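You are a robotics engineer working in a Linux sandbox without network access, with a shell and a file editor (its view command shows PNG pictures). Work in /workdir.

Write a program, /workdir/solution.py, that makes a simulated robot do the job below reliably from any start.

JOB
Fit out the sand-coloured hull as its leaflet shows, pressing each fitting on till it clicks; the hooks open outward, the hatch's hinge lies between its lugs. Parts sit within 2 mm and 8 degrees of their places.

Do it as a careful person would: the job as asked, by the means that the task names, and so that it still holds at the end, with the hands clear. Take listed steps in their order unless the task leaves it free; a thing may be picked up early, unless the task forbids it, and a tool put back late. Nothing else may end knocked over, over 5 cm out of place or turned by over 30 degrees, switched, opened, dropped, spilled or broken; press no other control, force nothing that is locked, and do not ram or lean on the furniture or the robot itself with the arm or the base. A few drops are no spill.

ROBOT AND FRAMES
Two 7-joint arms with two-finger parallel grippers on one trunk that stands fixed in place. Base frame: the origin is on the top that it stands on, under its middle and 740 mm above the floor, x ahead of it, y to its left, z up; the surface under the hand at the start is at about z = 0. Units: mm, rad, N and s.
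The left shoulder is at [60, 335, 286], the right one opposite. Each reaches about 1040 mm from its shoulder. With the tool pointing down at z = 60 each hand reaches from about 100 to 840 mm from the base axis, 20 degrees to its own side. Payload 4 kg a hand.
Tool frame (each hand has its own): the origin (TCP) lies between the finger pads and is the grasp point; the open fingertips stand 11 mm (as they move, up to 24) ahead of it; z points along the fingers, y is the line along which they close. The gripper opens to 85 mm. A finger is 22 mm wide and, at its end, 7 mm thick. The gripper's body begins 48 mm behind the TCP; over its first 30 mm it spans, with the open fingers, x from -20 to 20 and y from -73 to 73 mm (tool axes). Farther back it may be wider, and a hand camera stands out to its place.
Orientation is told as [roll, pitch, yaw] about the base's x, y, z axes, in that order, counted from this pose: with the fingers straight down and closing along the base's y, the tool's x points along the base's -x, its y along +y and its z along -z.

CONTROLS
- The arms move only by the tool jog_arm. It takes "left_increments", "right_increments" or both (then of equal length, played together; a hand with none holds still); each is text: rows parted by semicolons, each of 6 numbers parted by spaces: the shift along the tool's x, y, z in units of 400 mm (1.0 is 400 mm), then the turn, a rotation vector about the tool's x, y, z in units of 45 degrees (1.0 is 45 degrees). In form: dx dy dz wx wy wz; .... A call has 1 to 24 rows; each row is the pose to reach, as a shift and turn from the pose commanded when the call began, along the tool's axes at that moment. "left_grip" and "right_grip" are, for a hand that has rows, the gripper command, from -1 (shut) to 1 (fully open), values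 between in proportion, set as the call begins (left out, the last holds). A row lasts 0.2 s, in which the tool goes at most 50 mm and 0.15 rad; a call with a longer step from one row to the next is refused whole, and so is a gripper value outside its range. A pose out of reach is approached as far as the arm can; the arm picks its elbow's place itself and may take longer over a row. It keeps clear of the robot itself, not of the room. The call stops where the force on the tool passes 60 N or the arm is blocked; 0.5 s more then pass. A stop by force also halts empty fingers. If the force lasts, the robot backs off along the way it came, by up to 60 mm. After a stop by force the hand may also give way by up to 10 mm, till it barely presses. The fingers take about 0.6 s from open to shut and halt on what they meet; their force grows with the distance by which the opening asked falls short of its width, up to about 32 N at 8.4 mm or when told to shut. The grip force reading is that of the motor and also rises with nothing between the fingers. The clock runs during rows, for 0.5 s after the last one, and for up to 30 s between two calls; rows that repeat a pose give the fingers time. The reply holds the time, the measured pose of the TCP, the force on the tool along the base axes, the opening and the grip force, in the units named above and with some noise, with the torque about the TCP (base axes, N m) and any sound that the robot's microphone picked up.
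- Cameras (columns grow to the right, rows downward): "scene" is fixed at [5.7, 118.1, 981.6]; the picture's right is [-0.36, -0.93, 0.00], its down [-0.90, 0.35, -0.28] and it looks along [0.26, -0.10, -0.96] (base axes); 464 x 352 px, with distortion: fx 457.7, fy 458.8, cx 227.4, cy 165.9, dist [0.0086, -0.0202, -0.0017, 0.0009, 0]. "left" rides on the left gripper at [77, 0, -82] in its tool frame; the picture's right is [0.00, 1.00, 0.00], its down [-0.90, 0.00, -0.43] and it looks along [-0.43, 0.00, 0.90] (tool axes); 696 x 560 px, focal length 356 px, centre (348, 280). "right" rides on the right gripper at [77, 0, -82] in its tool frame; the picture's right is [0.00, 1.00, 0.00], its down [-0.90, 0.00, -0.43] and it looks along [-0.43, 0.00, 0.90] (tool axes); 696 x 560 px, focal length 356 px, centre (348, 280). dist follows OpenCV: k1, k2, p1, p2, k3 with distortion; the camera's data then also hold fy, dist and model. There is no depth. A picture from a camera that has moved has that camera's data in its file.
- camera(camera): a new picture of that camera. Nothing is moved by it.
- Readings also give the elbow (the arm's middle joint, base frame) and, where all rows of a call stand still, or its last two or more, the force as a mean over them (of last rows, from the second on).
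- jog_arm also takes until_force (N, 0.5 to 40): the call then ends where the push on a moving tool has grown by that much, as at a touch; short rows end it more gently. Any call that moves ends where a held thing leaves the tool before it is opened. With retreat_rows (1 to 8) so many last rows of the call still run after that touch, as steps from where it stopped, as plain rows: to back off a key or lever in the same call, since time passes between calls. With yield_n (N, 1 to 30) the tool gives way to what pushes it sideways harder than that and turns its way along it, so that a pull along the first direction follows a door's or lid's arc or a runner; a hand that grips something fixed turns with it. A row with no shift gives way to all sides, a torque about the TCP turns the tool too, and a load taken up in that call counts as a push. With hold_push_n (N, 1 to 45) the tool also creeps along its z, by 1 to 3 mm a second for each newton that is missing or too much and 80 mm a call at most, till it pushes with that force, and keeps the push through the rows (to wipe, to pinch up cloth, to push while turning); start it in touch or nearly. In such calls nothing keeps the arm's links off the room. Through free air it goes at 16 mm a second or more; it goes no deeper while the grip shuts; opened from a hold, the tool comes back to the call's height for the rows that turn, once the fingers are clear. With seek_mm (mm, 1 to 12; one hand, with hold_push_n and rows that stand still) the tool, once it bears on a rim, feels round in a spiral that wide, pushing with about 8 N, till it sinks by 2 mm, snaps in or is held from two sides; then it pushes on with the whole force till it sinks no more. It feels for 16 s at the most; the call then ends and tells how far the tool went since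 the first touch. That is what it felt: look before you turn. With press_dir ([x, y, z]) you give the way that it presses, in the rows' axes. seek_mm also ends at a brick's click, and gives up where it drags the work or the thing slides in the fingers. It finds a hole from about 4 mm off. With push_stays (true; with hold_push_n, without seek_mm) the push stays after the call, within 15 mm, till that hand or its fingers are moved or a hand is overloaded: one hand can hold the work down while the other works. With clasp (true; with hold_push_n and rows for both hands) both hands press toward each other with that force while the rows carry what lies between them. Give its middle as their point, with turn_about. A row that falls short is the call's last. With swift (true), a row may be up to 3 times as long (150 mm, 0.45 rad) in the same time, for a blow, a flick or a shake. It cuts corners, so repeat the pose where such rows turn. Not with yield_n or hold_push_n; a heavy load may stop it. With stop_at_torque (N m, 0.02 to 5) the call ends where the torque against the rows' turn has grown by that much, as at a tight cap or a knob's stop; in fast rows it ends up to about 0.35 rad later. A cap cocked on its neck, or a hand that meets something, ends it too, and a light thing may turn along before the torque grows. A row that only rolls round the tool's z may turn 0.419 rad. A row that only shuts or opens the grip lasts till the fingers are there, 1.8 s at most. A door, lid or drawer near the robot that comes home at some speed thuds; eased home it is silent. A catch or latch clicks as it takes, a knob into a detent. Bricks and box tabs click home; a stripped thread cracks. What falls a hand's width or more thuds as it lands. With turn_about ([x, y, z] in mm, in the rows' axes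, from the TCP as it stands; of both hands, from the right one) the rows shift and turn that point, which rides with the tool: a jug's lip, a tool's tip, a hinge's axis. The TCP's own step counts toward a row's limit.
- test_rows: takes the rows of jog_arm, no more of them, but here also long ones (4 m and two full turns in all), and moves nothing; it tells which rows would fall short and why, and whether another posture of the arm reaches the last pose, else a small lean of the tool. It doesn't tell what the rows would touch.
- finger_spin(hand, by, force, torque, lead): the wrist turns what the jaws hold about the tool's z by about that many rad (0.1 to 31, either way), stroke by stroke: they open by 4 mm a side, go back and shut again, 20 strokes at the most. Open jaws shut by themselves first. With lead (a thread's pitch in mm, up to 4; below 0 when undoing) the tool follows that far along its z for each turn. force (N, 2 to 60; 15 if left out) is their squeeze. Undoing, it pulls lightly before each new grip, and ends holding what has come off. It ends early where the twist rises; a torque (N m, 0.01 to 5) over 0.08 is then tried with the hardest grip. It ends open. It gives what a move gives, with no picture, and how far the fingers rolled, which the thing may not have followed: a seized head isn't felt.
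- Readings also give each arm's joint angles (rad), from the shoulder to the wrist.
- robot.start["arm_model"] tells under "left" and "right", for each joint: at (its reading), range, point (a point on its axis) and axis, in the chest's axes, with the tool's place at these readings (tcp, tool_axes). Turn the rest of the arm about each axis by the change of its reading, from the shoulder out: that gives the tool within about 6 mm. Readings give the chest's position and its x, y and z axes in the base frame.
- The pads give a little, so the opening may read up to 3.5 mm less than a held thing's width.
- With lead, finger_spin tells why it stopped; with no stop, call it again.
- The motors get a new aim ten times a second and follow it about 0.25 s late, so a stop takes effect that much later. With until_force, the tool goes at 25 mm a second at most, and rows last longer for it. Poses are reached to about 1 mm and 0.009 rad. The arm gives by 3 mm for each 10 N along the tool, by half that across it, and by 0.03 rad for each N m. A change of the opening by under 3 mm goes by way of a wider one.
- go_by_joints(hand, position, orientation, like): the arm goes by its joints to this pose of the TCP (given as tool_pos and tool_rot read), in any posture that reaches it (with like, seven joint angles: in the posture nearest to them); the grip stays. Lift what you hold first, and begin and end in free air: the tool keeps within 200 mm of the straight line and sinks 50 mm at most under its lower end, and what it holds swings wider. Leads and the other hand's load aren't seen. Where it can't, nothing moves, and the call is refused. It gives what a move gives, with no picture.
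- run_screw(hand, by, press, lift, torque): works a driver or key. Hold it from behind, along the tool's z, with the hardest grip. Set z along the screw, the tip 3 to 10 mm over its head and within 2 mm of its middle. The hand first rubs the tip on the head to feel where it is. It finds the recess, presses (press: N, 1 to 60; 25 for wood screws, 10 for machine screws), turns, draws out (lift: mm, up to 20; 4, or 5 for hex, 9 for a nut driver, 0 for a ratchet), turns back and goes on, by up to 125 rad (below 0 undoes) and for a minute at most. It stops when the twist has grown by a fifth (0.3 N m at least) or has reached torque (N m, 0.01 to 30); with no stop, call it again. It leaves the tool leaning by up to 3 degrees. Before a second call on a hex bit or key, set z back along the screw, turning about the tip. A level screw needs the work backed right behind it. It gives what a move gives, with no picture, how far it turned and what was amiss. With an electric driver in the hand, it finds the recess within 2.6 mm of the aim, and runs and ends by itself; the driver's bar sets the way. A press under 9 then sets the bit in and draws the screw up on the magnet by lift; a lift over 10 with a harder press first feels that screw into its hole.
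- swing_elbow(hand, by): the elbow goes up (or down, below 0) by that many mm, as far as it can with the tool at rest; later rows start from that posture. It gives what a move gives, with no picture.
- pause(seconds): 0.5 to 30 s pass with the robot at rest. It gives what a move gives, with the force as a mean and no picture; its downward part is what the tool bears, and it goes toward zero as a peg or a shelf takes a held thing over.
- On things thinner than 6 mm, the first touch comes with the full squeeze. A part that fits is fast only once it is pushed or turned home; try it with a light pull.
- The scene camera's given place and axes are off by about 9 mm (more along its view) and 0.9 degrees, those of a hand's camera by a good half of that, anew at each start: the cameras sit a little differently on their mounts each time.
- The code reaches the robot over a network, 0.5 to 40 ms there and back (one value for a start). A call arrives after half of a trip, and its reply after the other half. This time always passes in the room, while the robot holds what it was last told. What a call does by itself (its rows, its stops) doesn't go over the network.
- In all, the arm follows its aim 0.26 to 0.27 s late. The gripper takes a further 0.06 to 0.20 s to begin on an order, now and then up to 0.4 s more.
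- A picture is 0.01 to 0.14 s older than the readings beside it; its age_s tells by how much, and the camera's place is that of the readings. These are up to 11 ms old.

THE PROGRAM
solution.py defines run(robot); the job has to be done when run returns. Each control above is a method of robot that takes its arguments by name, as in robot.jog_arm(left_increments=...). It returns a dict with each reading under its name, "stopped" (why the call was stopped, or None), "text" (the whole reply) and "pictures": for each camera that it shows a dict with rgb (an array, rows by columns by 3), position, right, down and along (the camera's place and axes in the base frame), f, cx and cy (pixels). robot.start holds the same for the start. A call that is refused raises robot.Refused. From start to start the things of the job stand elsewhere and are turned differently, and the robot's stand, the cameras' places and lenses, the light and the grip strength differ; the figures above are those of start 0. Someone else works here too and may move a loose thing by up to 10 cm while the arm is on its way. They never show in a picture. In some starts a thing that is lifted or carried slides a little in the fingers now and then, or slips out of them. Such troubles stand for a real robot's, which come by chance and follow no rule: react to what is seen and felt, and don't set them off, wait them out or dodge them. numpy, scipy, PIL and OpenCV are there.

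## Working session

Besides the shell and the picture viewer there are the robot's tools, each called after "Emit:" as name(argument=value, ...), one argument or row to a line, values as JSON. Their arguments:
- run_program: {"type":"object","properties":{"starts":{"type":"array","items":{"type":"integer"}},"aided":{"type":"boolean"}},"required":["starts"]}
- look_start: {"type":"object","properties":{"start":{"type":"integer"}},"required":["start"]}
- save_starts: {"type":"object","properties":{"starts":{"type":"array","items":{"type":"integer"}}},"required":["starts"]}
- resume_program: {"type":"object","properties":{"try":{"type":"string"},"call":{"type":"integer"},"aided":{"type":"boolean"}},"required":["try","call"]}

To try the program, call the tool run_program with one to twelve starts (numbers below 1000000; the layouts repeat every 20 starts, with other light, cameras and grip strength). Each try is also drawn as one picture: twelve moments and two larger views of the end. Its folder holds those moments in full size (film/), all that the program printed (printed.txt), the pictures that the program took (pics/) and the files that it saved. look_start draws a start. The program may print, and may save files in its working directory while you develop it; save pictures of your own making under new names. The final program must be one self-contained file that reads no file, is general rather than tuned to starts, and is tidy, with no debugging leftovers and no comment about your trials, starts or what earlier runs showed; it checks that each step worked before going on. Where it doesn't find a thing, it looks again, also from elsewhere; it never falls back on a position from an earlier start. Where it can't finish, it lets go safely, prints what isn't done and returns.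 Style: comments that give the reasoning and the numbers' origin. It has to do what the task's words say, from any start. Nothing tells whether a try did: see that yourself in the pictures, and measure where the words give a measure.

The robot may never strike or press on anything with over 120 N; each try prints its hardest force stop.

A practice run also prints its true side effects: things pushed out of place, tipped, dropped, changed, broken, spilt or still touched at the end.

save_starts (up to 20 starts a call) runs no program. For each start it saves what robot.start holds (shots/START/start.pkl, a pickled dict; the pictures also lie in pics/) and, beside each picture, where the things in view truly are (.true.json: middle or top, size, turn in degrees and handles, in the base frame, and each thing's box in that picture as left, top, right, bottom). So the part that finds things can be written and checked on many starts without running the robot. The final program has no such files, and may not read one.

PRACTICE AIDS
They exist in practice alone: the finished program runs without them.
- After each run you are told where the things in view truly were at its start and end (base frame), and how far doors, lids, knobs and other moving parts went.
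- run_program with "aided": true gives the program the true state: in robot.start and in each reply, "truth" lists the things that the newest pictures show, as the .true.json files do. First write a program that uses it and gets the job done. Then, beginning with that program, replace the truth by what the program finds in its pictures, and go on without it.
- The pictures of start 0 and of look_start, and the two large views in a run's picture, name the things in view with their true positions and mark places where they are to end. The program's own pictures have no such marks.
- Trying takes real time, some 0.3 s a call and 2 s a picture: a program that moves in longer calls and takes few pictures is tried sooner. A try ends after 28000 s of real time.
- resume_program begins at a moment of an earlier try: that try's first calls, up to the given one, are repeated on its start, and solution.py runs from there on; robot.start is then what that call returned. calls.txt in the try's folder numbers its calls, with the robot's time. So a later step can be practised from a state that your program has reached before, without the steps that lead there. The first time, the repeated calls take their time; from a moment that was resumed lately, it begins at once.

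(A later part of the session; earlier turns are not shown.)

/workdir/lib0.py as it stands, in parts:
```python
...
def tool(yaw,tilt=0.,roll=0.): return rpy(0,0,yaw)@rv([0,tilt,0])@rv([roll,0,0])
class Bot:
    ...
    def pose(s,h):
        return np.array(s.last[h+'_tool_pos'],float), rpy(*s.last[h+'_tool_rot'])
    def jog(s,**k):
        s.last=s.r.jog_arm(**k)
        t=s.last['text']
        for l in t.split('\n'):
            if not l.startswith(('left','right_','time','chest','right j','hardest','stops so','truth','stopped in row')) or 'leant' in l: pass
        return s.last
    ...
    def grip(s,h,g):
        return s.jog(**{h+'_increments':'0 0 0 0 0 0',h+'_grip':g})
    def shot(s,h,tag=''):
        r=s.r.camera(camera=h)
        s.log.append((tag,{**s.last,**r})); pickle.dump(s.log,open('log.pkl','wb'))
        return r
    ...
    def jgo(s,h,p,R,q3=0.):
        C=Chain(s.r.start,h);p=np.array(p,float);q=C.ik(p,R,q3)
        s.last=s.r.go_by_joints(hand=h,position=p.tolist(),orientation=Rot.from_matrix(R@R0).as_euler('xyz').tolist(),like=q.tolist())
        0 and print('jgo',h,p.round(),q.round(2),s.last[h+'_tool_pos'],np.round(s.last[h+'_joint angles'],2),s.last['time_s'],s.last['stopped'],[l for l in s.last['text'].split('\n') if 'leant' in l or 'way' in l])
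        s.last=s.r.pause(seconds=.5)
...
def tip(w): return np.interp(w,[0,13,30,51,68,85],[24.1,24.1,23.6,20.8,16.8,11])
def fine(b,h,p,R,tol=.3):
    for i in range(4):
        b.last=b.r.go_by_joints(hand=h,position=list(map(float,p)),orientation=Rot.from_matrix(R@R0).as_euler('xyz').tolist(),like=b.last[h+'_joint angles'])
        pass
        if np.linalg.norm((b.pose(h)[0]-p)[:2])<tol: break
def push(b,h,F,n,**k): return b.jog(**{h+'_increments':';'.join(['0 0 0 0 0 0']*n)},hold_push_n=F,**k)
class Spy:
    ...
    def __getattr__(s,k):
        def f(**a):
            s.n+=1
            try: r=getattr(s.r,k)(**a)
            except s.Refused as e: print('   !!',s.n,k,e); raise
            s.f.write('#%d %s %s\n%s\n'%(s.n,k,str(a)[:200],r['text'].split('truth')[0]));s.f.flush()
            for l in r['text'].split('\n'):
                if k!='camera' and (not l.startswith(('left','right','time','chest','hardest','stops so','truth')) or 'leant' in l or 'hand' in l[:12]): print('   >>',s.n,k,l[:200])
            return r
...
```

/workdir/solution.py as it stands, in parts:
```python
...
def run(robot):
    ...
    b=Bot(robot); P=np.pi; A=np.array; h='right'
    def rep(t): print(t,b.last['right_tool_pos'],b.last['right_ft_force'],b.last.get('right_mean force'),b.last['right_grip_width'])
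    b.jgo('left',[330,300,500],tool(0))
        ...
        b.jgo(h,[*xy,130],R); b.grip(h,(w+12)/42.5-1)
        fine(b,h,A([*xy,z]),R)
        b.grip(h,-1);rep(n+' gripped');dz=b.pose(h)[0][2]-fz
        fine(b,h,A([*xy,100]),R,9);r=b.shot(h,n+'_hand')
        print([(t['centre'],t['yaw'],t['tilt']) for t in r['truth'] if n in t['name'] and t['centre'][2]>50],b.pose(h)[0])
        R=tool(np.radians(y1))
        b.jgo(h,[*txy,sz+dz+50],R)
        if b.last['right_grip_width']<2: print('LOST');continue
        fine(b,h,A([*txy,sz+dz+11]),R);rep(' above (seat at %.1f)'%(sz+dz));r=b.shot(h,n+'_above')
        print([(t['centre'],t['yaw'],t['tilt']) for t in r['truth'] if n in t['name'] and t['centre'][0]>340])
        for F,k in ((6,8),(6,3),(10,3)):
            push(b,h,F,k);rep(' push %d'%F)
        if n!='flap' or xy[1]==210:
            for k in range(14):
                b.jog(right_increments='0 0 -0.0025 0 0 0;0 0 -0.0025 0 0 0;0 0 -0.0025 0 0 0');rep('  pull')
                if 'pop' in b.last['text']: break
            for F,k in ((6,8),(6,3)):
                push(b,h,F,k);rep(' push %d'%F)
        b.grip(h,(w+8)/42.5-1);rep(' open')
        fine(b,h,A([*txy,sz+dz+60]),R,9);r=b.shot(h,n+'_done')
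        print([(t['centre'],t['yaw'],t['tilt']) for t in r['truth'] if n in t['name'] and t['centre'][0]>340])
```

View /workdir/v/a.png

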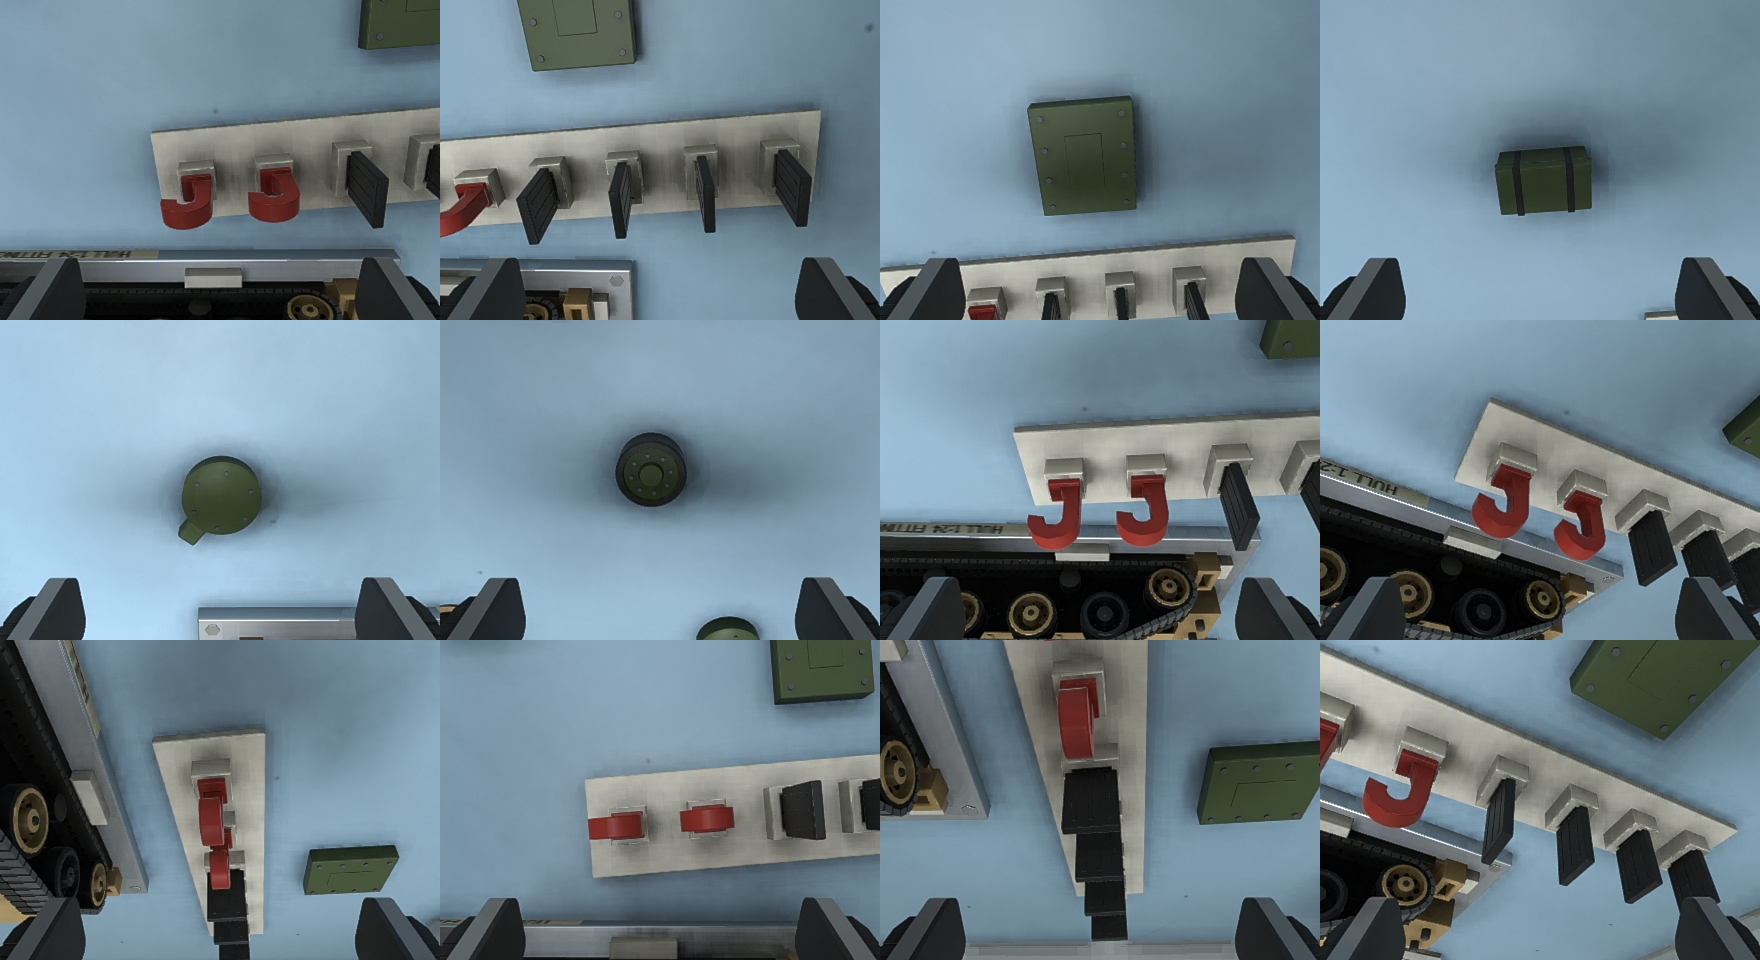

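View /workdir/v/b.png

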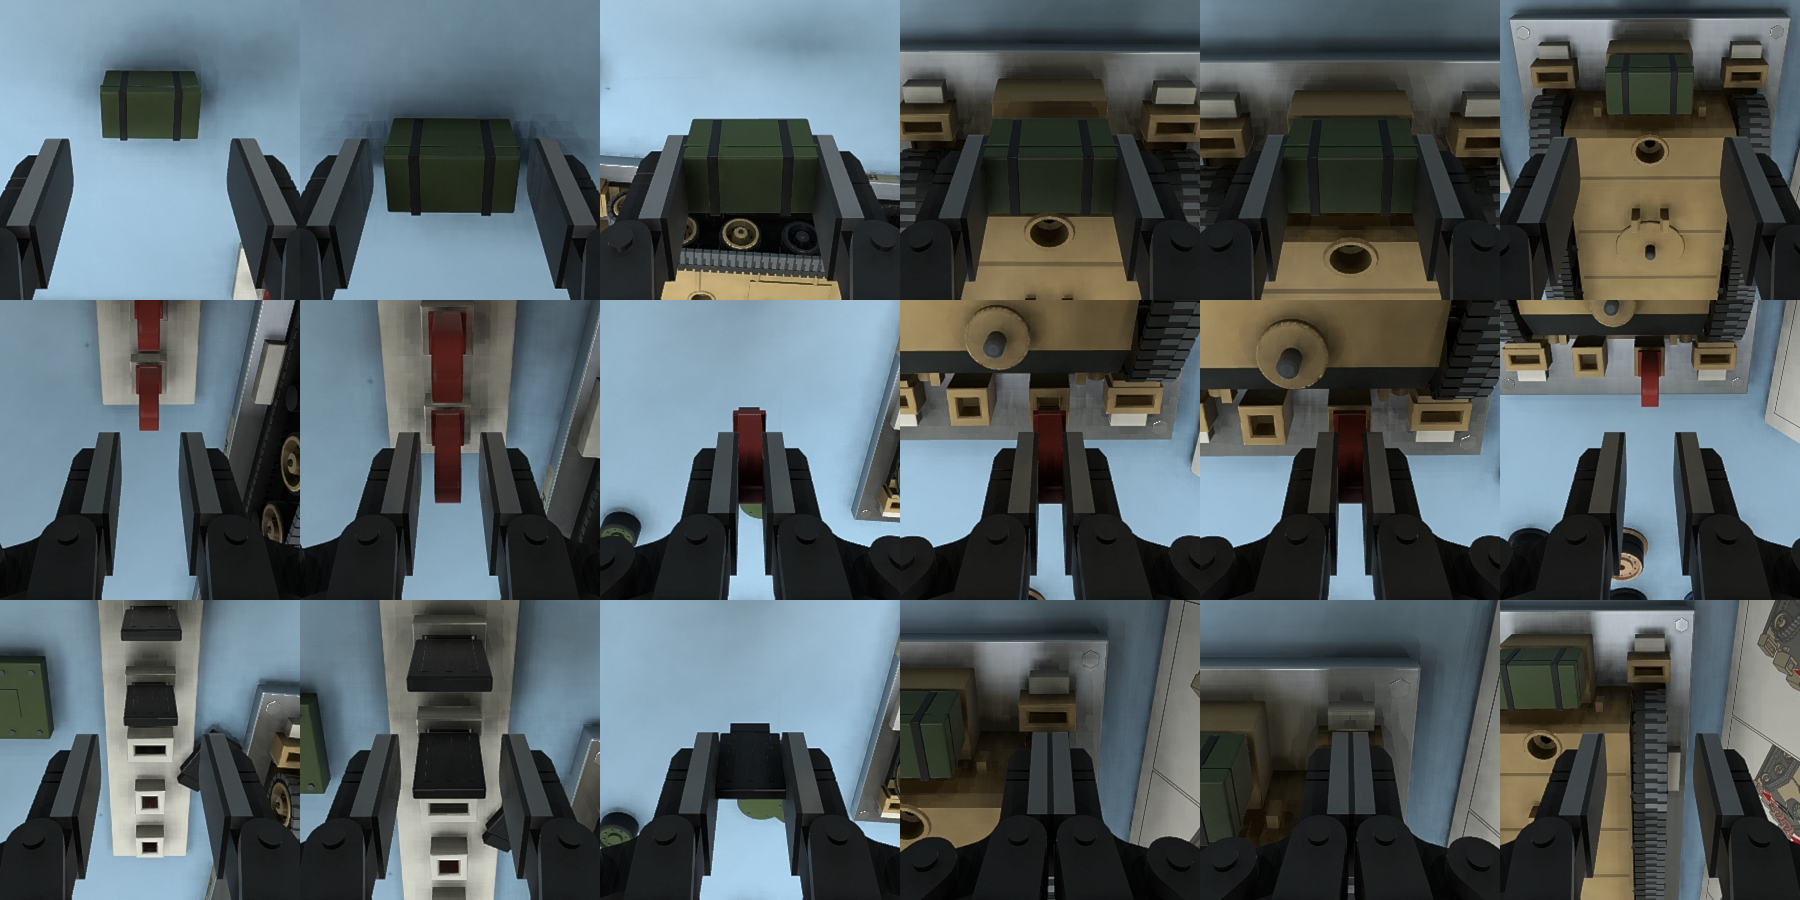

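```bash
cd /workdir; cut -c1-200 runs/011_start0/printed.txt; ls runs/011_start0; sed -n 1,30p runs/011_start0/replies.txt | cut -c1-250
```

```text
flap gripped [286.1, 209.6, 50.5] [0.4, 0.5, 0.3] [-0.04, 0.2, 0.11] 22.1
[([286.0, 209.0, 76.0], -85.0, 0)] [286.4 209.1 100.1]
   >> 13 go_by_joints stopped (right hand): the held thing left the tool; the commanded pose is now the measured one
LOST
flap gripped [283.0, 245.8, 50.8] [-0.5, -0.5, 0.6] [0.01, 0.04, 0.0] 21.9
[([283.0, 246.0, 77.0], -85.0, 0)] [283.4 246.1 100.5]
 above (seat at 59.2) [466.6, 217.2, 70.1] [-1.1, 0.6, -0.2] None 21.9
[([467.0, 217.0, 46.0], -90.0, 0)]
   >> 30 jog_arm heard: snap
 push 6 [467.0, 217.8, 58.5] [-1.4, -2.6, 6.9] [-0.14, -1.14, 2.6] 21.9
 push 6 [467.0, 217.8, 58.5] [-1.4, -2.9, 6.6] [-0.96, -2.1, 6.08] 21.9
 push 10 [467.0, 217.8, 58.5] [-1.9, -5.1, 10.2] [-1.85, -3.53, 8.67] 21.9
   >> 33 jog_arm heard: pop
 open [467.0, 217.7, 58.4] [-0.3, -0.8, -0.3] [0.1, -0.13, 0.06] 30.0
[([467.0, 217.0, 35.0], -90.0, 0)]
flap gripped [280.6, 281.2, 50.5] [0.1, -0.1, 0.0] [0.12, -0.07, 0.06] 21.8
[([280.0, 281.0, 76.0], -85.0, 0)] [280.  280.8 100.1]
 above (seat at 58.9) [362.6, -96.1, 70.0] [0.2, -0.1, 0.3] None 21.8
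[([363.0, -96.0, 46.0], -90.0, 0), ([467.0, 217.0, 35.0], -90.0, 0)]
   >> 53 jog_arm heard: snap
 push 6 [363.2, -96.6, 58.3] [-0.2, -1.2, 7.4] [-0.25, -0.57, 2.77] 21.8
 push 6 [363.1, -96.6, 58.4] [-1.2, -1.4, 5.9] [-1.07, -1.19, 5.71] 21.8
 push 10 [363.1, -96.6, 58.4] [-2.6, -2.0, 9.7] [-1.47, -1.71, 9.48] 21.8
 open [363.0, -96.7, 58.5] [0.6, -0.6, -0.2] [-0.15, -0.05, 0.28] 30.2
[([363.0, -97.0, 35.0], -90.0, 0), ([467.0, 217.0, 35.0], -90.0, 0)]
flap gripped [276.5, 317.0, 50.5] [-0.5, 0.3, 1.0] [0.18, -0.05, -0.1] 22.1
[([277.0, 316.0, 76.0], -85.0, 0)] [277.4 316.9  99.8]
 above (seat at 58.9) [362.6, 218.0, 69.7] [-0.1, -0.7, -0.1] None 22.1
[([363.0, 218.0, 46.0], -90.0, 0), ([363.0, -97.0, 35.0], -90.0, 0), ([467.0, 217.0, 35.0], -90.0, 0)]
   >> 76 jog_arm heard: snap
 push 6 [363.1, 217.9, 58.2] [-0.1, -0.3, 6.8] [-0.34, -0.41, 2.87] 22.1
 push 6 [363.1, 217.9, 58.2] [0.0, -0.5, 6.4] [-0.2, -1.35, 6.28] 22.1
 push 10 [363.1, 217.9, 58.2] [-1.2, -2.2, 8.2] [-0.98, -1.97, 8.26] 22.1
   >> 79 jog_arm heard: pop
 open [363.0, 217.8, 58.1] [0.2, -0.7, 0.5] [0.08, -0.31, 0.46] 29.9
[([363.0, 217.0, 35.0], -90.0, 0), ([363.0, -97.0, 35.0], -90.0, 0), ([467.0, 217.0, 35.0], -90.0, 0)]
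box gripped [179.1, 55.6, 30.1] [0.7, 0.7, 0.8] [-0.07, -0.14, 0.22] 40.1
[([179.0, 57.0, 81.0], -175.0, 0)] [178.6  56.6 100.2]
 above (seat at 61.1) [414.6, 222.1, 71.8] [0.4, -0.2, -0.6] None 40.1
[([415.0, 222.0, 53.0], 90.0, 0)]
   >> 94 jog_arm heard: snap
 push 6 [415.1, 222.2, 60.1] [-1.7, -2.3, 5.8] [-0.33, -0.96, 3.11] 40.1
 push 6 [415.1, 222.2, 60.1] [-1.7, -2.4, 6.5] [-1.14, -1.71, 5.86] 40.1
 push 10 [415.2, 222.2, 60.1] [-1.9, -3.3, 8.8] [-1.61, -3.1, 8.38] 40.1
  pull [415.2, 222.2, 60.1] [-2.1, -3.3, 7.5] [-1.75, -2.79, 8.11] 40.1
  pull [415.2, 222.2, 60.1] [-1.0, -2.8, 8.4] [-1.36, -2.81, 7.72] 40.1
  pull [415.2, 222.2, 60.1] [-1.8, -2.5, 5.6] [-1.42, -2.14, 6.24] 40.1
  pull [415.1, 222.2, 60.1] [-0.3, 0.8, 5.1] [0.14, 0.43, 4.24] 40.1
  pull [415.1, 222.2, 60.1] [0.3, 1.4, 2.6] [0.68, 1.17, 3.13] 40.1
  pull [414.8, 221.7, 60.1] [1.1, 0.5, 2.8] [0.24, 0.85, 2.1] 40.1
  pull [415.0, 221.9, 60.1] [-0.4, -1.3, 0.9] [-0.39, -1.5, 1.56] 40.1
   >> 104 jog_arm heard: pop
  pull [414.2, 222.5, 62.3] [0.1, -0.4, 0.8] [0.24, -0.93, 0.07] 40.1
   >> 105 jog_arm heard: snap
 push 6 [414.3, 222.5, 60.1] [-0.9, -2.4, 4.9] [-0.71, -2.19, 4.63] 40.1
 push 6 [414.3, 222.5, 60.1] [-1.0, -2.3, 6.4] [-0.94, -2.22, 5.85] 40.1
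 open [414.3, 222.5, 60.1] [0.2, 0.1, -0.4] [0.27, 0.03, 0.17] 47.7
[([414.0, 222.0, 41.0], 90.0, 0)]
hook gripped [292.9, 134.1, 50.9] [-0.7, 0.1, 0.3] [0.06, -0.22, 0.1] 8.0
[([293.0, 134.0, 75.0], -85.0, 0)] [293.5 134.2  99.8]
 above (seat at 68.4) [430.8, -99.3, 79.6] [0.2, -0.5, 0.1] None 8.0
[([431.0, -100.0, 55.0], -90.0, 0)]
   >> 122 jog_arm heard: snap
 push 6 [430.9, -98.9, 68.2] [0.3, 1.4, 6.9] [-0.25, 1.05, 2.86] 8.0
 push 6 [430.9, -98.9, 68.2] [-1.4, 1.3, 6.3] [-0.5, 1.44, 6.08] 8.0
 push 10 [430.9, -98.9, 68.1] [-2.2, 0.0, 10.7] [-1.53, 0.45, 10.08] 8.0
  pull [430.9, -98.8, 68.1] [-2.0, 0.5, 10.0] [-1.85, -0.63, 9.42] 8.0
  pull [430.9, -98.9, 68.1] [-0.1, 1.4, 6.6] [-0.77, 0.63, 6.8] 8.0
  pull [430.9, -98.9, 68.1] [-1.8, 2.0, 4.9] [-1.43, 2.14, 4.82] 8.0
  pull [430.9, -98.9, 68.1] [-0.2, 2.1, 4.3] [-0.49, 1.94, 5.05] 8.0
  pull [430.9, -98.8, 68.1] [0.9, 1.2, 3.3] [-0.07, 0.54, 3.14] 8.0
  pull [430.1, -98.6, 68.0] [1.9, 0.0, -0.1] [1.34, -0.06, 0.53] 8.0
  pull [430.1, -98.6, 68.0] [3.0, -1.1, -2.0] [3.0, -0.73, -1.96] 8.0
  pull [430.1, -98.2, 69.6] [0.5, 0.6, -2.8] [1.59, 0.5, -3.3] 8.0
  pull [430.1, -98.5, 70.7] [0.3, 1.3, -3.2] [0.61, 0.96, -3.36] 8.0
  pull [430.2, -98.3, 71.5] [1.0, 1.6, -2.2] [0.22, 1.29, -2.96] 8.0
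  pull [430.4, -98.4, 72.5] [0.1, 1.8, -3.4] [0.62, 1.4, -3.39] 8.0
  pull [430.9, -98.7, 74.6] [0.2, -0.7, -3.2] [-0.12, 0.24, -3.22] 8.0
  pull [430.9, -98.7, 75.8] [0.1, -0.4, -3.4] [-0.46, 0.31, -2.89] 8.0
  pull [430.6, -99.7, 76.5] [-0.7, 0.3, -3.1] [0.08, 0.2, -2.63] 8.0
 push 6 [431.0, -98.7, 67.9] [-2.5, -0.3, 6.4] [-1.23, -0.13, 3.9] 8.0
 push 6 [431.0, -98.7, 67.9] [-2.2, -0.8, 6.9] [-1.96, -1.44, 6.66] 8.0
 open [431.1, -98.8, 67.9] [0.2, -0.5, -0.5] [-0.47, 0.16, -0.16] 16.3
[([431.0, -99.0, 43.0], -90.0, 0)]
calls.txt
film
film.png
log.pkl
pics
printed.txt
replies.txt
solution.py
#1 go_by_joints {'hand': 'left', 'position': [330.0, 300.0, 500.0], 'orientation': [0.0, 0.0, 0.0], 'like': [0.10485328739777255, -0.06024603450276533, 0.0, 1.2950484617177516, -8.589686943016872e-05, 1.9069018437976
time_s: 2.2
left_tool_pos: [329.9, 300.0, 500.3]
left_tool_rot: [0.0, -0.002, 0.0]
left_ft_force: [-0.3, 0.8, -0.1]
left_wrist_torque: [0.03, -0.02, -0.02]
left_grip_width: 85.3
left_grasp_force: 0.2
left_joint angles: [-0.009, -0.058, -0.103, 1.292, -0.007, 1.908, 3.046]
left_elbow: [34.0, 335.9, 705.1]
right_tool_pos: [374.0, -38.7, 348.3]
right_tool_rot: [0.0, 0.0, 0.0]
right_ft_force: [-0.9, -0.1, 0.7]
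right_wrist_torque: [-0.01, -0.03, 0.01]
right_grip_width: 85.4
right_grasp_force: 0.0
right_joint angles: [0.705, 0.281, -0.054, 1.395, 0.016, 1.468, 2.382]
right_elbow: [152.3, -258.2, 688.5]
chest position: [0.1, -0.2, 285.8]
chest axes: [[1.0, 0.0, 0.0], [0.0, 1.0, 0.0], [0.0, 0.0, 1.0]]
#2 pause {'seconds': 0.5}
time_s: 3.2
left_tool_pos: [330.0, 299.8, 499.9]
left_tool_rot: [0.0, 0.0, 0.0]
left_ft_force: [0.5, 1.1, -0.5]
left_mean force: [0.38, -0.16, -0.01]
left_wrist_torque: [0.01, 0.02, 0.0]
left_grip_width: 85.3
left_grasp_force: 0.0
left_joint angles: [-0.009, -0.056, -0.103, 1.292, -0.007, 1.908, 3.046]
```

```bash
cd /workdir; cat > e1.py <<'E'
def run(robot):
    robot=Spy(robot)
    b=Bot(robot); P=np.pi; A=np.array; h='right'
    def rep(t): print(t,b.last['right_tool_pos'],b.last.get('right_mean force'),b.last['right_wrist_torque'],b.last['right_grip_width'])
    b.jgo('left',[330,300,500],tool(0))
    J=[('box',A([149,26]),63-90,40,8,0,[414.7,222.4],-90,31),
       ('flap',A([273.4,154]),-94,22,27,8,[466.7,217.6],-90,16.4),
       ('wheel',A([235,-113]),-90,30,2,0,[414.7,-59.6],-90,52),
       ]
    for n,xy,y0,w,tz,fz,txy,y1,sz in J:
        z=tz+tip(w);R=tool(np.radians(y0))
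        b.jgo(h,[*xy,130],R); b.grip(h,(w+12)/42.5-1)
        fine(b,h,A([*xy,z]),R)
        b.grip(h,-1);rep(n+' gripped');dz=b.pose(h)[0][2]-fz
        fine(b,h,A([*xy,100]),R,9);r=b.shot(h,n+'_hand')
        R=tool(np.radians(y1))
        b.jgo(h,[*txy,sz+dz+50],R)
        if b.last['right_grip_width']<2: print('LOST');continue
        fine(b,h,A([*txy,sz+dz+11]),R);rep(' above (seat at %.1f)'%(sz+dz));r=b.shot(h,n+'_above')
        for F in (3,6,10,20,3,30):
            push(b,h,min(F,6),8);push(b,h,F,8);rep(' push %d'%F)
            b.grip(h,(w+8)/42.5-1);rep(' open')
            b.last=robot.pause(seconds=1)
            fine(b,h,b.pose(h)[0]+[0,0,.3],R,9)
            b.grip(h,-1);rep(' regrip')
            for k in range(4):
                b.jog(right_increments='0 0 -0.0025 0 0 0;0 0 -0.0025 0 0 0;0 0 -0.0025 0 0 0');rep('    pull')
                if 'pop' in b.last['text'] or b.last['right_mean force'][2]<-2.5: break
        push(b,h,5,8)
        b.grip(h,(w+8)/42.5-1);rep(' open')
        fine(b,h,A([*txy,sz+dz+60]),R,9);r=b.shot(h,n+'_done')
E
cat lib0.py kin.py e1.py > solution.py
```

```text
(no output)
```

Emit:
run_program(
  starts=[4],
  aided=true,
)

```text
start 4: the program ran to its end; ended at 327 s after 225 calls; force stops 0; side effects: none; picture: runs/012_start4/film.png
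truly, at the start (base frame, mm): large mud flap middle [280.0, 262.0, 27.0], turned -94.0 degrees; large mud flap middle [278.0, 226.0, 27.0], turned -94.0 degrees; large mud flap middle [276.0, 190.0, 27.0], turned -94.0 degrees; large mud flap middle [273.0, 154.0, 27.0], turned -94.0 degrees; large tow hook middle [271.0, 115.0, 26.0], turned -94.0 degrees; large tow hook middle [268.0, 79.0, 26.0], turned -94.0 degrees; large spare wheel middle [235.0, -113.0, 7.0], turned -135.0 degrees; large armour plate middle [187.0, 97.0, 5.0], turned -127.0 degrees; large hatch cover middle [202.0, 231.0, 6.0], turned 85.0 degrees; large stowage box middle [149.0, 26.0, 11.0], turned 63.0 degrees; large sand-coloured hull middle [415.0, 65.0, 36.0], turned -90.0 degrees; fittings rack middle [274.0, 172.0, 8.0], turned -94.0 degrees; leaflet middle [628.0, 18.0, 133.0], turned -90.0 degrees; road wheel middle [409.0, -268.0, 10.0], turned -90.0 degrees; road wheel middle [337.0, -268.0, 10.0], turned -90.0 degrees; toothed drive wheel middle [481.0, -268.0, 10.0], turned -90.0 degrees
truly, at the end (base frame, mm): large mud flap middle [280.0, 261.0, 27.0], turned -94.0 degrees; large mud flap middle [278.0, 226.0, 27.0], turned -94.0 degrees; large mud flap middle [276.0, 190.0, 27.0], turned -94.0 degrees; large mud flap middle [467.0, 218.0, 36.0], turned -90.0 degrees; large tow hook middle [271.0, 114.0, 26.0], turned -94.0 degrees; large tow hook middle [268.0, 78.0, 26.0], turned -94.0 degrees; large spare wheel middle [415.0, -60.0, 59.0], turned -135.0 degrees; large armour plate middle [187.0, 97.0, 5.0], turned -127.0 degrees; large hatch cover middle [202.0, 231.0, 6.0], turned 85.0 degrees; large stowage box middle [414.0, 262.0, 17.0], turned 0.0 degrees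; large sand-coloured hull middle [415.0, 66.0, 36.0], turned -90.0 degrees; leaflet middle [628.0, 18.0, 133.0], turned -90.0 degrees; road wheel middle [409.0, -268.0, 10.0], turned -90.0 degrees; toothed drive wheel middle [481.0, -268.0, 10.0], turned -90.0 degrees; road wheel middle [337.0, -268.0, 10.0], turned -90.0 degrees; road wheel middle [265.0, -268.0, 10.0], turned -90.0 degrees
] 30.1
   >> 201 jog_arm head pan, tilt: [-0.037, 1.127]
    pull [415.6, -61.3, 75.6] [-0.37, 1.64, -0.71] [-0.11, 0.08, 0.0] 30.1
   >> 202 jog_arm head pan, tilt: [-0.037, 1.127]
    pull [415.4, -60.9, 77.4] [-0.2, 1.38, -3.36] [-0.1, 0.15, -0.02] 30.1
   >> 203 jog_arm head pan, tilt: [-0.037, 1.127]
   >> 204 jog_arm head pan, tilt: [-0.037, 1.127]
 push 3 [415.7, -61.5, 73.8] [-0.43, -0.77, 3.01] [0.05, 0.24, -0.02] 30.1
   >> 205 jog_arm head pan, tilt: [-0.037, 1.127]
 open [415.6, -61.2, 72.0] [0.08, -0.19, 0.62] [0.0, 0.01, -0.01] 37.6
   >> 206 pause head pan, tilt: [-0.037, 1.127]
   >> 207 go_by_joints head pan, tilt: [-0.037, 1.127]
   >> 208 jog_arm head pan, tilt: [-0.037, 1.127]
 regrip [415.5, -61.2, 72.2] [-0.68, -0.08, 0.04] [0.03, 0.06, 0.01] 30.0
   >> 209 jog_arm head pan, tilt: [-0.037, 1.127]
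    pull [415.6, -60.8, 73.3] [-0.27, 0.12, -0.05] [-0.03, 0.08, 0.04] 30.0
   >> 210 jog_arm head pan, tilt: [-0.037, 1.127]
    pull [415.5, -60.2, 74.4] [-0.22, -0.72, -2.48] [-0.14, 0.02, -0.01] 30.0
   >> 211 jog_arm head pan, tilt: [-0.037, 1.127]
    pull [415.6, -60.1, 75.1] [-2.1, 0.24, -3.64] [-0.1, 0.11, 0.04] 30.0
   >> 212 jog_arm head pan, tilt: [-0.037, 1.127]
   >> 213 jog_arm head pan, tilt: [-0.037, 1.127]
 push 30 [415.9, -60.4, 72.3] [-10.76, -6.31, 27.28] [-0.07, 0.34, 0.07] 30.0
   >> 214 jog_arm head pan, tilt: [-0.037, 1.127]
   >> 214 jog_arm heard: pop
 open [416.2, -60.3, 72.4] [-0.35, -0.24, 0.05] [0.02, 0.02, -0.04] 38.6
   >> 215 pause head pan, tilt: [-0.037, 1.127]
   >> 216 go_by_joints head pan, tilt: [-0.037, 1.127]
   >> 217 jog_arm head pan, tilt: [-0.037, 1.127]
 regrip [415.9, -60.2, 73.3] [-0.31, -0.11, -0.18] [0.0, 0.02, 0.02] 30.4
   >> 218 jog_arm head pan, tilt: [-0.037, 1.127]
    pull [415.9, -60.2, 73.3] [-0.56, -0.22, 0.12] [0.0, 0.01, -0.04] 30.4
   >> 219 jog_arm head pan, tilt: [-0.037, 1.127]
    pull [416.0, -60.3, 74.5] [0.01, 0.05, -0.09] [0.01, 0.0, -0.03] 30.4
   >> 220 jog_arm head pan, tilt: [-0.037, 1.127]
    pull [415.9, -60.2, 75.6] [0.08, 0.02, -0.06] [-0.02, 0.0, -0.01] 30.4
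   >> 221 jog_arm head pan, tilt: [-0.037, 1.127]
    pull [415.9, -60.2, 76.5] [-0.02, -0.14, -0.1] [0.0, 0.01, 0.0] 30.4
   >> 222 jog_arm head pan, tilt: [-0.037, 1.127]
   >> 222 jog_arm heard: snap
   >> 223 jog_arm head pan, tilt: [-0.037, 1.127]
   >> 223 jog_arm heard: pop
 open [415.8, -60.3, 72.0] [-0.25, -0.09, -0.12] [-0.03, 0.03, 0.01] 38.1
   >> 224 go_by_joints head pan, tilt: [-0.037, 1.127]
```

```bash
cd /workdir; sed -i "s/'hardest','stops so','truth')) or 'leant' in l or/'hardest','stops so','truth','head')) or 'leant' in l or/" lib0.py; grep -v "head pan" runs/012_start4/printed.txt | cut -c1-150
```

```text
box gripped [149.3, 25.8, 30.6] [0.2, 0.26, -0.09] [0.0, -0.02, -0.04] 22.1
 above (seat at 61.6) [414.3, 222.1, 72.5] None [0.01, 0.0, 0.01] 22.1
 push 3 [414.8, 222.9, 66.6] [-0.49, -0.37, 3.08] [-0.03, 0.03, 0.01] 22.1
 open [414.7, 222.5, 64.8] [-0.37, 0.15, 0.8] [0.06, 0.01, -0.03] 47.7
 regrip [414.8, 222.6, 65.0] [0.15, 0.12, 0.02] [0.02, -0.04, -0.01] 21.8
    pull [414.5, 222.6, 66.6] [0.05, 0.1, 0.17] [0.01, 0.02, -0.02] 21.8
    pull [414.7, 222.7, 67.3] [-0.08, -0.05, -0.27] [0.0, 0.0, 0.01] 21.8
    pull [414.6, 222.7, 68.4] [0.07, 0.23, -0.18] [0.01, -0.03, 0.01] 21.8
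    pull [414.6, 222.6, 69.5] [0.33, 0.27, -0.24] [-0.02, 0.02, 0.0] 21.8
 push 6 [414.9, 223.1, 64.8] [-0.17, -0.4, 5.98] [0.01, 0.05, 0.03] 21.8
 open [414.7, 222.9, 64.7] [0.0, 0.05, 0.42] [0.01, 0.01, 0.0] 48.1
 regrip [414.8, 222.9, 64.9] [-0.09, 0.25, 0.08] [0.0, -0.01, 0.0] 22.1
    pull [414.9, 223.2, 66.0] [-0.12, 0.16, 0.01] [0.03, 0.02, -0.02] 22.1
    pull [414.8, 223.3, 67.0] [-0.06, -0.04, -0.02] [0.01, -0.01, 0.01] 22.1
    pull [415.0, 223.4, 67.9] [0.14, -0.2, -0.38] [-0.02, 0.0, 0.03] 22.1
    pull [414.1, 223.3, 69.4] [-0.35, -0.12, -0.12] [0.01, -0.02, 0.0] 22.1
 push 10 [414.7, 224.2, 64.9] [-1.22, -1.7, 9.32] [-0.1, 0.04, 0.0] 22.1
 open [414.5, 224.0, 64.9] [-0.08, -0.06, 0.17] [0.0, 0.02, 0.01] 47.9
 regrip [414.8, 224.0, 65.2] [0.16, 0.32, -0.06] [-0.03, -0.01, -0.02] 0.0
    pull [414.0, 224.1, 66.3] [-0.15, 0.29, 0.09] [0.0, 0.01, -0.01] 0.0
    pull [414.0, 224.0, 67.3] [0.23, 0.19, -0.1] [0.0, 0.0, -0.04] 0.0
    pull [413.9, 224.0, 67.2] [-0.06, -0.1, -0.28] [0.01, -0.03, 0.01] 0.0
    pull [414.5, 223.8, 68.6] [0.1, 0.05, -0.06] [0.03, 0.0, 0.01] 0.0
 push 20 [415.2, 224.7, 54.4] [-3.05, -6.25, 18.09] [-0.16, 0.24, 0.01] 0.0
 open [415.1, 224.9, 54.4] [0.24, -0.23, 0.21] [0.0, 0.02, 0.01] 47.5
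 regrip [415.1, 225.0, 54.7] [-0.37, 0.56, 0.34] [-0.03, -0.18, -0.02] 27.7
    pull [415.2, 224.8, 54.7] [-0.03, 0.84, -1.71] [-0.07, 0.08, 0.1] 27.7
    pull [415.5, 225.0, 56.0] [-0.03, 0.16, -2.5] [-0.1, -0.17, -0.05] 27.7
    pull [415.3, 224.9, 56.8] [0.05, -0.6, -2.32] [-0.04, -0.2, -0.05] 27.7
    pull [415.4, 224.7, 58.2] [0.09, -0.4, -2.33] [-0.02, -0.16, -0.08] 27.7
 push 3 [415.3, 225.6, 54.6] [0.44, -0.79, 3.31] [0.0, -0.12, 0.21] 27.7
 open [414.8, 225.5, 54.3] [-0.07, -0.1, 0.09] [-0.05, 0.03, 0.0] 48.6
 regrip [414.8, 225.5, 54.4] [-0.08, 0.2, 0.07] [0.08, -0.3, -0.12] 27.6
    pull [414.8, 225.3, 54.5] [0.14, 0.01, -1.94] [-0.11, 0.0, -0.11] 27.6
    pull [414.9, 225.3, 55.7] [-0.02, -0.01, -2.19] [-0.02, 0.14, 0.04] 27.6
    pull [415.1, 225.6, 56.9] [0.16, -1.35, -2.14] [-0.13, 0.08, 0.07] 27.6
    pull [415.0, 225.8, 58.1] [0.27, -0.87, -2.12] [-0.04, -0.09, -0.04] 27.6
 push 30 [415.2, 226.2, 53.8] [-5.64, -12.03, 25.79] [-0.36, 0.2, 0.05] 27.6
 open [414.7, 226.2, 53.8] [-0.2, -0.19, -0.17] [-0.01, 0.01, -0.04] 48.4
 regrip [414.6, 226.2, 53.7] [0.06, -0.21, 0.37] [0.05, -0.25, -0.11] 27.7
    pull [414.6, 226.0, 54.9] [0.41, 0.52, -1.95] [0.05, -0.11, -0.04] 27.7
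    pull [414.5, 225.6, 55.9] [-0.3, 0.08, -2.53] [0.09, -0.05, -0.04] 27.7
 open [415.0, 226.4, 53.7] [-0.35, -0.14, -0.04] [0.04, 0.0, 0.01] 48.6
flap gripped [273.6, 153.9, 50.8] [-0.2, -0.08, -0.06] [-0.03, -0.03, -0.02] 22.2
 above (seat at 59.2) [466.5, 218.0, 70.3] None [0.02, 0.02, -0.01] 22.2
 push 3 [467.0, 217.8, 59.2] [-0.15, -0.04, 2.96] [-0.04, 0.03, 0.0] 22.2
 open [466.7, 217.8, 57.0] [0.0, 0.14, 0.7] [0.01, -0.02, 0.01] 29.7
 regrip [466.0, 217.4, 57.2] [-1.2, -0.67, 0.73] [-0.05, 0.32, 0.08] 23.0
    pull [466.0, 217.5, 57.2] [-3.34, -2.49, -0.23] [0.06, -0.14, -0.02] 23.0
    pull [466.0, 217.4, 57.4] [-2.3, 0.43, -1.74] [0.0, -0.01, -0.04] 23.0
    pull [466.3, 217.1, 58.9] [-2.92, -0.45, -2.31] [0.04, -0.03, 0.01] 23.0
    pull [466.0, 216.9, 60.1] [-3.15, -0.36, -3.34] [0.09, 0.0, -0.04] 23.0
 push 6 [465.9, 217.1, 57.3] [-4.31, -3.21, 5.93] [-0.08, 0.25, -0.2] 23.0
 open [465.9, 217.1, 57.4] [-0.42, -0.11, 0.02] [-0.01, -0.02, -0.02] 29.9
 regrip [465.8, 217.1, 57.4] [-0.17, 0.06, 0.7] [0.09, -0.26, -0.2] 22.7
    pull [466.0, 216.9, 58.3] [-0.04, -0.06, -0.48] [0.06, -0.04, 0.02] 22.7
    pull [465.9, 217.2, 59.3] [-0.62, -0.67, -2.81] [0.05, -0.08, 0.0] 22.7
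 push 10 [465.9, 217.6, 57.3] [-3.37, -3.52, 9.45] [-0.25, 0.25, 0.06] 22.7
 open [466.1, 217.6, 56.2] [-0.08, -0.06, -0.23] [-0.01, 0.0, -0.01] 29.9
 regrip [466.0, 217.6, 56.2] [-0.17, -0.14, 0.34] [0.12, -0.21, -0.16] 22.8
    pull [465.8, 217.3, 57.4] [-0.11, 0.0, -0.18] [0.1, -0.03, 0.0] 22.8
    pull [465.8, 217.4, 57.6] [-1.15, -2.03, -2.12] [0.1, -0.08, -0.01] 22.8
    pull [465.9, 217.2, 58.7] [-0.78, -2.64, -3.4] [0.06, -0.08, -0.01] 22.8
 push 20 [465.8, 217.5, 56.2] [-6.33, -9.43, 18.1] [-0.36, 0.01, -0.05] 22.8
 open [466.3, 217.3, 55.2] [-0.13, -0.08, -0.18] [-0.01, -0.01, 0.0] 30.1
 regrip [465.9, 217.4, 55.1] [-0.52, -0.13, 0.28] [0.12, -0.21, -0.16] 22.9
    pull [465.9, 217.5, 55.6] [-0.21, -0.2, -0.94] [0.13, -0.08, -0.09] 22.9
    pull [465.9, 217.5, 56.8] [-0.64, -2.14, -3.65] [0.05, -0.05, -0.02] 22.9
 push 3 [466.0, 217.5, 55.1] [-2.0, -3.03, 2.92] [-0.23, -0.08, 0.08] 22.9
 open [466.0, 217.5, 53.9] [-0.2, -0.21, -0.03] [0.02, 0.02, 0.02] 30.0
 regrip [465.9, 217.5, 54.1] [-0.21, -0.42, 0.14] [0.11, -0.25, -0.16] 22.8
    pull [466.0, 217.4, 54.1] [-0.21, 0.24, -2.12] [0.0, -0.02, 0.09] 22.8
    pull [466.0, 217.4, 55.4] [-0.39, -0.76, -2.44] [0.09, -0.17, -0.06] 22.8
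    pull [466.0, 217.3, 56.6] [-0.69, -0.91, -3.29] [0.1, -0.1, -0.01] 22.8
 push 30 [465.9, 217.6, 54.1] [-8.54, -10.34, 25.42] [-0.58, 0.19, -0.11] 22.8
 open [466.0, 217.4, 54.1] [-0.16, -0.2, -0.04] [-0.01, 0.02, 0.01] 30.2
 regrip [465.9, 217.3, 54.1] [-0.13, 0.28, 0.41] [0.07, 0.09, 0.15] 23.1
    pull [465.9, 217.1, 54.1] [-0.48, -0.19, -1.48] [0.0, -0.06, -0.03] 23.1
    pull [465.8, 217.0, 55.0] [-0.28, -0.8, -1.69] [0.09, -0.17, -0.12] 23.1
    pull [465.7, 217.3, 56.5] [-0.6, -0.4, -2.64] [0.13, -0.13, 0.02] 23.1
 open [465.8, 217.5, 54.1] [-0.23, 0.04, 0.13] [-0.01, 0.0, -0.01] 30.0
wheel gripped [235.2, -113.5, 25.2] [-0.24, -0.04, 0.1] [-0.01, 0.01, 0.0] 30.2
 above (seat at 77.2) [414.6, -59.8, 88.3] None [0.0, 0.0, -0.02] 30.2
   >> 169 jog_arm heard: snap
 push 3 [414.6, -60.3, 77.3] [0.45, -2.31, 2.03] [-0.07, 0.17, -0.05] 30.2
 open [414.5, -60.3, 77.1] [0.1, 0.28, -0.11] [0.0, 0.02, 0.05] 37.7
 regrip [414.5, -60.1, 77.4] [0.09, -0.34, 0.23] [0.0, -0.06, 0.0] 30.0
    pull [414.7, -60.3, 78.4] [0.28, 0.32, 0.01] [-0.05, -0.16, 0.04] 30.0
    pull [414.7, -60.3, 78.7] [-0.01, -0.04, -0.09] [-0.04, -0.09, 0.02] 30.0
    pull [414.6, -60.5, 79.7] [-0.06, -0.08, -2.72] [-0.06, -0.13, 0.04] 30.0
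 push 6 [415.0, -60.5, 77.0] [-2.36, -1.94, 5.71] [0.02, -0.15, 0.02] 30.0
 open [415.5, -60.7, 76.0] [-0.15, 0.0, -0.11] [0.03, 0.04, 0.02] 37.9
 regrip [415.2, -60.4, 76.1] [-0.09, 0.09, -0.05] [0.03, -0.03, -0.01] 29.8
    pull [415.1, -60.6, 77.2] [-0.08, 0.07, -0.85] [-0.07, -0.1, 0.02] 29.8
    pull [415.3, -60.6, 78.3] [0.27, 0.27, -3.08] [-0.07, -0.12, 0.01] 29.8
 push 10 [415.7, -60.7, 76.0] [-3.52, -2.7, 9.98] [-0.02, -0.01, -0.01] 29.8
 open [415.3, -60.9, 74.7] [-0.35, -0.04, 0.01] [-0.02, -0.02, 0.0] 37.7
 regrip [415.2, -60.9, 74.9] [-0.31, -0.04, 0.34] [0.0, 0.05, 0.01] 30.1
    pull [415.1, -60.9, 75.0] [-0.08, 0.16, -0.09] [-0.01, 0.07, -0.03] 30.1
    pull [415.6, -61.3, 76.9] [0.03, 0.22, -1.97] [-0.15, 0.07, 0.03] 30.1
    pull [415.3, -61.0, 77.7] [0.45, 0.7, -3.31] [-0.09, 0.06, 0.03] 30.1
 push 20 [415.5, -61.7, 74.7] [-5.65, -4.27, 19.06] [-0.12, 0.25, -0.04] 30.1
 open [415.6, -61.5, 73.8] [-0.3, -0.24, -0.25] [0.02, -0.01, -0.03] 37.6
 regrip [415.5, -61.5, 73.9] [-0.25, 0.07, -0.01] [-0.01, 0.02, -0.02] 30.1
    pull [415.7, -61.6, 74.7] [-0.25, 0.57, 0.08] [-0.04, 0.03, 0.02] 30.1
    pull [415.6, -61.3, 75.6] [-0.37, 1.64, -0.71] [-0.11, 0.08, 0.0] 30.1
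    pull [415.4, -60.9, 77.4] [-0.2, 1.38, -3.36] [-0.1, 0.15, -0.02] 30.1
 push 3 [415.7, -61.5, 73.8] [-0.43, -0.77, 3.01] [0.05, 0.24, -0.02] 30.1
 open [415.6, -61.2, 72.0] [0.08, -0.19, 0.62] [0.0, 0.01, -0.01] 37.6
 regrip [415.5, -61.2, 72.2] [-0.68, -0.08, 0.04] [0.03, 0.06, 0.01] 30.0
    pull [415.6, -60.8, 73.3] [-0.27, 0.12, -0.05] [-0.03, 0.08, 0.04] 30.0
    pull [415.5, -60.2, 74.4] [-0.22, -0.72, -2.48] [-0.14, 0.02, -0.01] 30.0
    pull [415.6, -60.1, 75.1] [-2.1, 0.24, -3.64] [-0.1, 0.11, 0.04] 30.0
 push 30 [415.9, -60.4, 72.3] [-10.76, -6.31, 27.28] [-0.07, 0.34, 0.07] 30.0
   >> 214 jog_arm heard: pop
 open [416.2, -60.3, 72.4] [-0.35, -0.24, 0.05] [0.02, 0.02, -0.04] 38.6
 regrip [415.9, -60.2, 73.3] [-0.31, -0.11, -0.18] [0.0, 0.02, 0.02] 30.4
    pull [415.9, -60.2, 73.3] [-0.56, -0.22, 0.12] [0.0, 0.01, -0.04] 30.4
    pull [416.0, -60.3, 74.5] [0.01, 0.05, -0.09] [0.01, 0.0, -0.03] 30.4
    pull [415.9, -60.2, 75.6] [0.08, 0.02, -0.06] [-0.02, 0.0, -0.01] 30.4
    pull [415.9, -60.2, 76.5] [-0.02, -0.14, -0.1] [0.0, 0.01, 0.0] 30.4
   >> 222 jog_arm heard: snap
   >> 223 jog_arm heard: pop
 open [415.8, -60.3, 72.0] [-0.25, -0.09, -0.12] [-0.03, 0.03, 0.01] 38.1
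```

View /workdir/runs/012_start4/film.png

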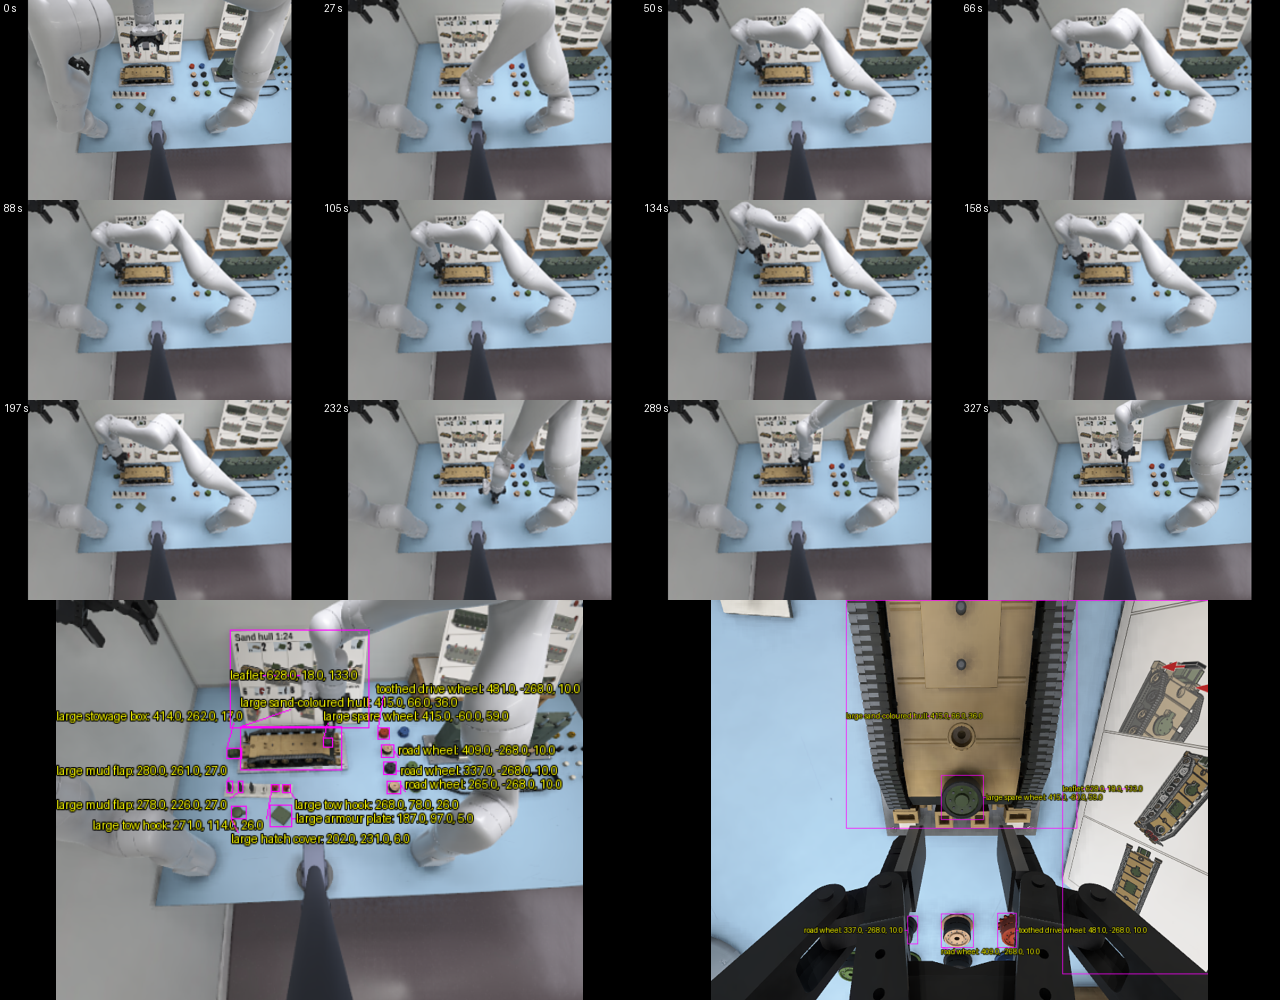

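```bash
cd /workdir; cat > e2.py <<'E'
def run(robot):
    robot=Spy(robot)
    b=Bot(robot); P=np.pi; A=np.array; h='right'
    T=robot.start['truth']
    b.jgo('left',[330,300,500],tool(0))
    seen=[];J=[]
    for t in T:
        c=A(t['centre'][:2]);d=np.linalg.norm(c-[60,-335])
        if not 260<d<700 or any(np.linalg.norm(c-s)<5 for s in seen): continue
        seen.append(c)
        if 'flap' in t['name']: J.append(('flap',c,t['yaw'],22,27))
        if 'plate' in t['name'] and c[0]>130: J.append(('plate',c,(t['yaw']+135)%180-135,44,1.5))
        if 'box' in t['name'] and c[0]>130: J.append(('box',c,(t['yaw']+135)%180-135,40,6))
    print(J)
    def inhand(n):
        r=b.shot(h,n);p,R=b.pose(h)
        L=[t for t in r['truth'] if n in t['name']]
        if not L: return None
        t=min(L,key=lambda t:np.linalg.norm(t['centre']-p))
        return (R.T@(t['centre']-p)).round(1).tolist(),t['yaw'],t['tilt'],b.last['right_grip_width'],b.last['right_grasp_force']
    for n,xy,y0,w,tz in J:
      try:
        z=tz+tip(w);R=tool(np.radians(y0))
        b.jgo(h,[*xy,130],R); b.grip(h,(w+12)/42.5-1)
        fine(b,h,A([*xy,z]),R)
        b.grip(h,-1)
        print(n,'nominal z',round(b.pose(h)[0][2]-{'flap':26.5,'plate':5,'box':11}[n],1),'t',b.last['time_s'])
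        fine(b,h,A([*xy,110]),R,9);print('  lift',inhand(n))
        if b.last['right_grip_width']<2: print('LOST');continue
        b.jgo(h,[420,-80,130],tool(-P/2));print('  there',inhand(n))
        if b.last['right_grip_width']<2: print('LOST');continue
        b.jgo(h,[*xy,110],R);print('  back',inhand(n))
        if b.last['right_grip_width']<2: print('LOST');continue
        fine(b,h,A([*xy,z+12]),R);push(b,h,2,7)
        b.grip(h,(w+12)/42.5-1)
        fine(b,h,A([*xy,130]),R,9)
      except robot.Refused as e: print(e)
E
cat lib0.py kin.py e2.py > solution.py
```

```text
(no output)
```

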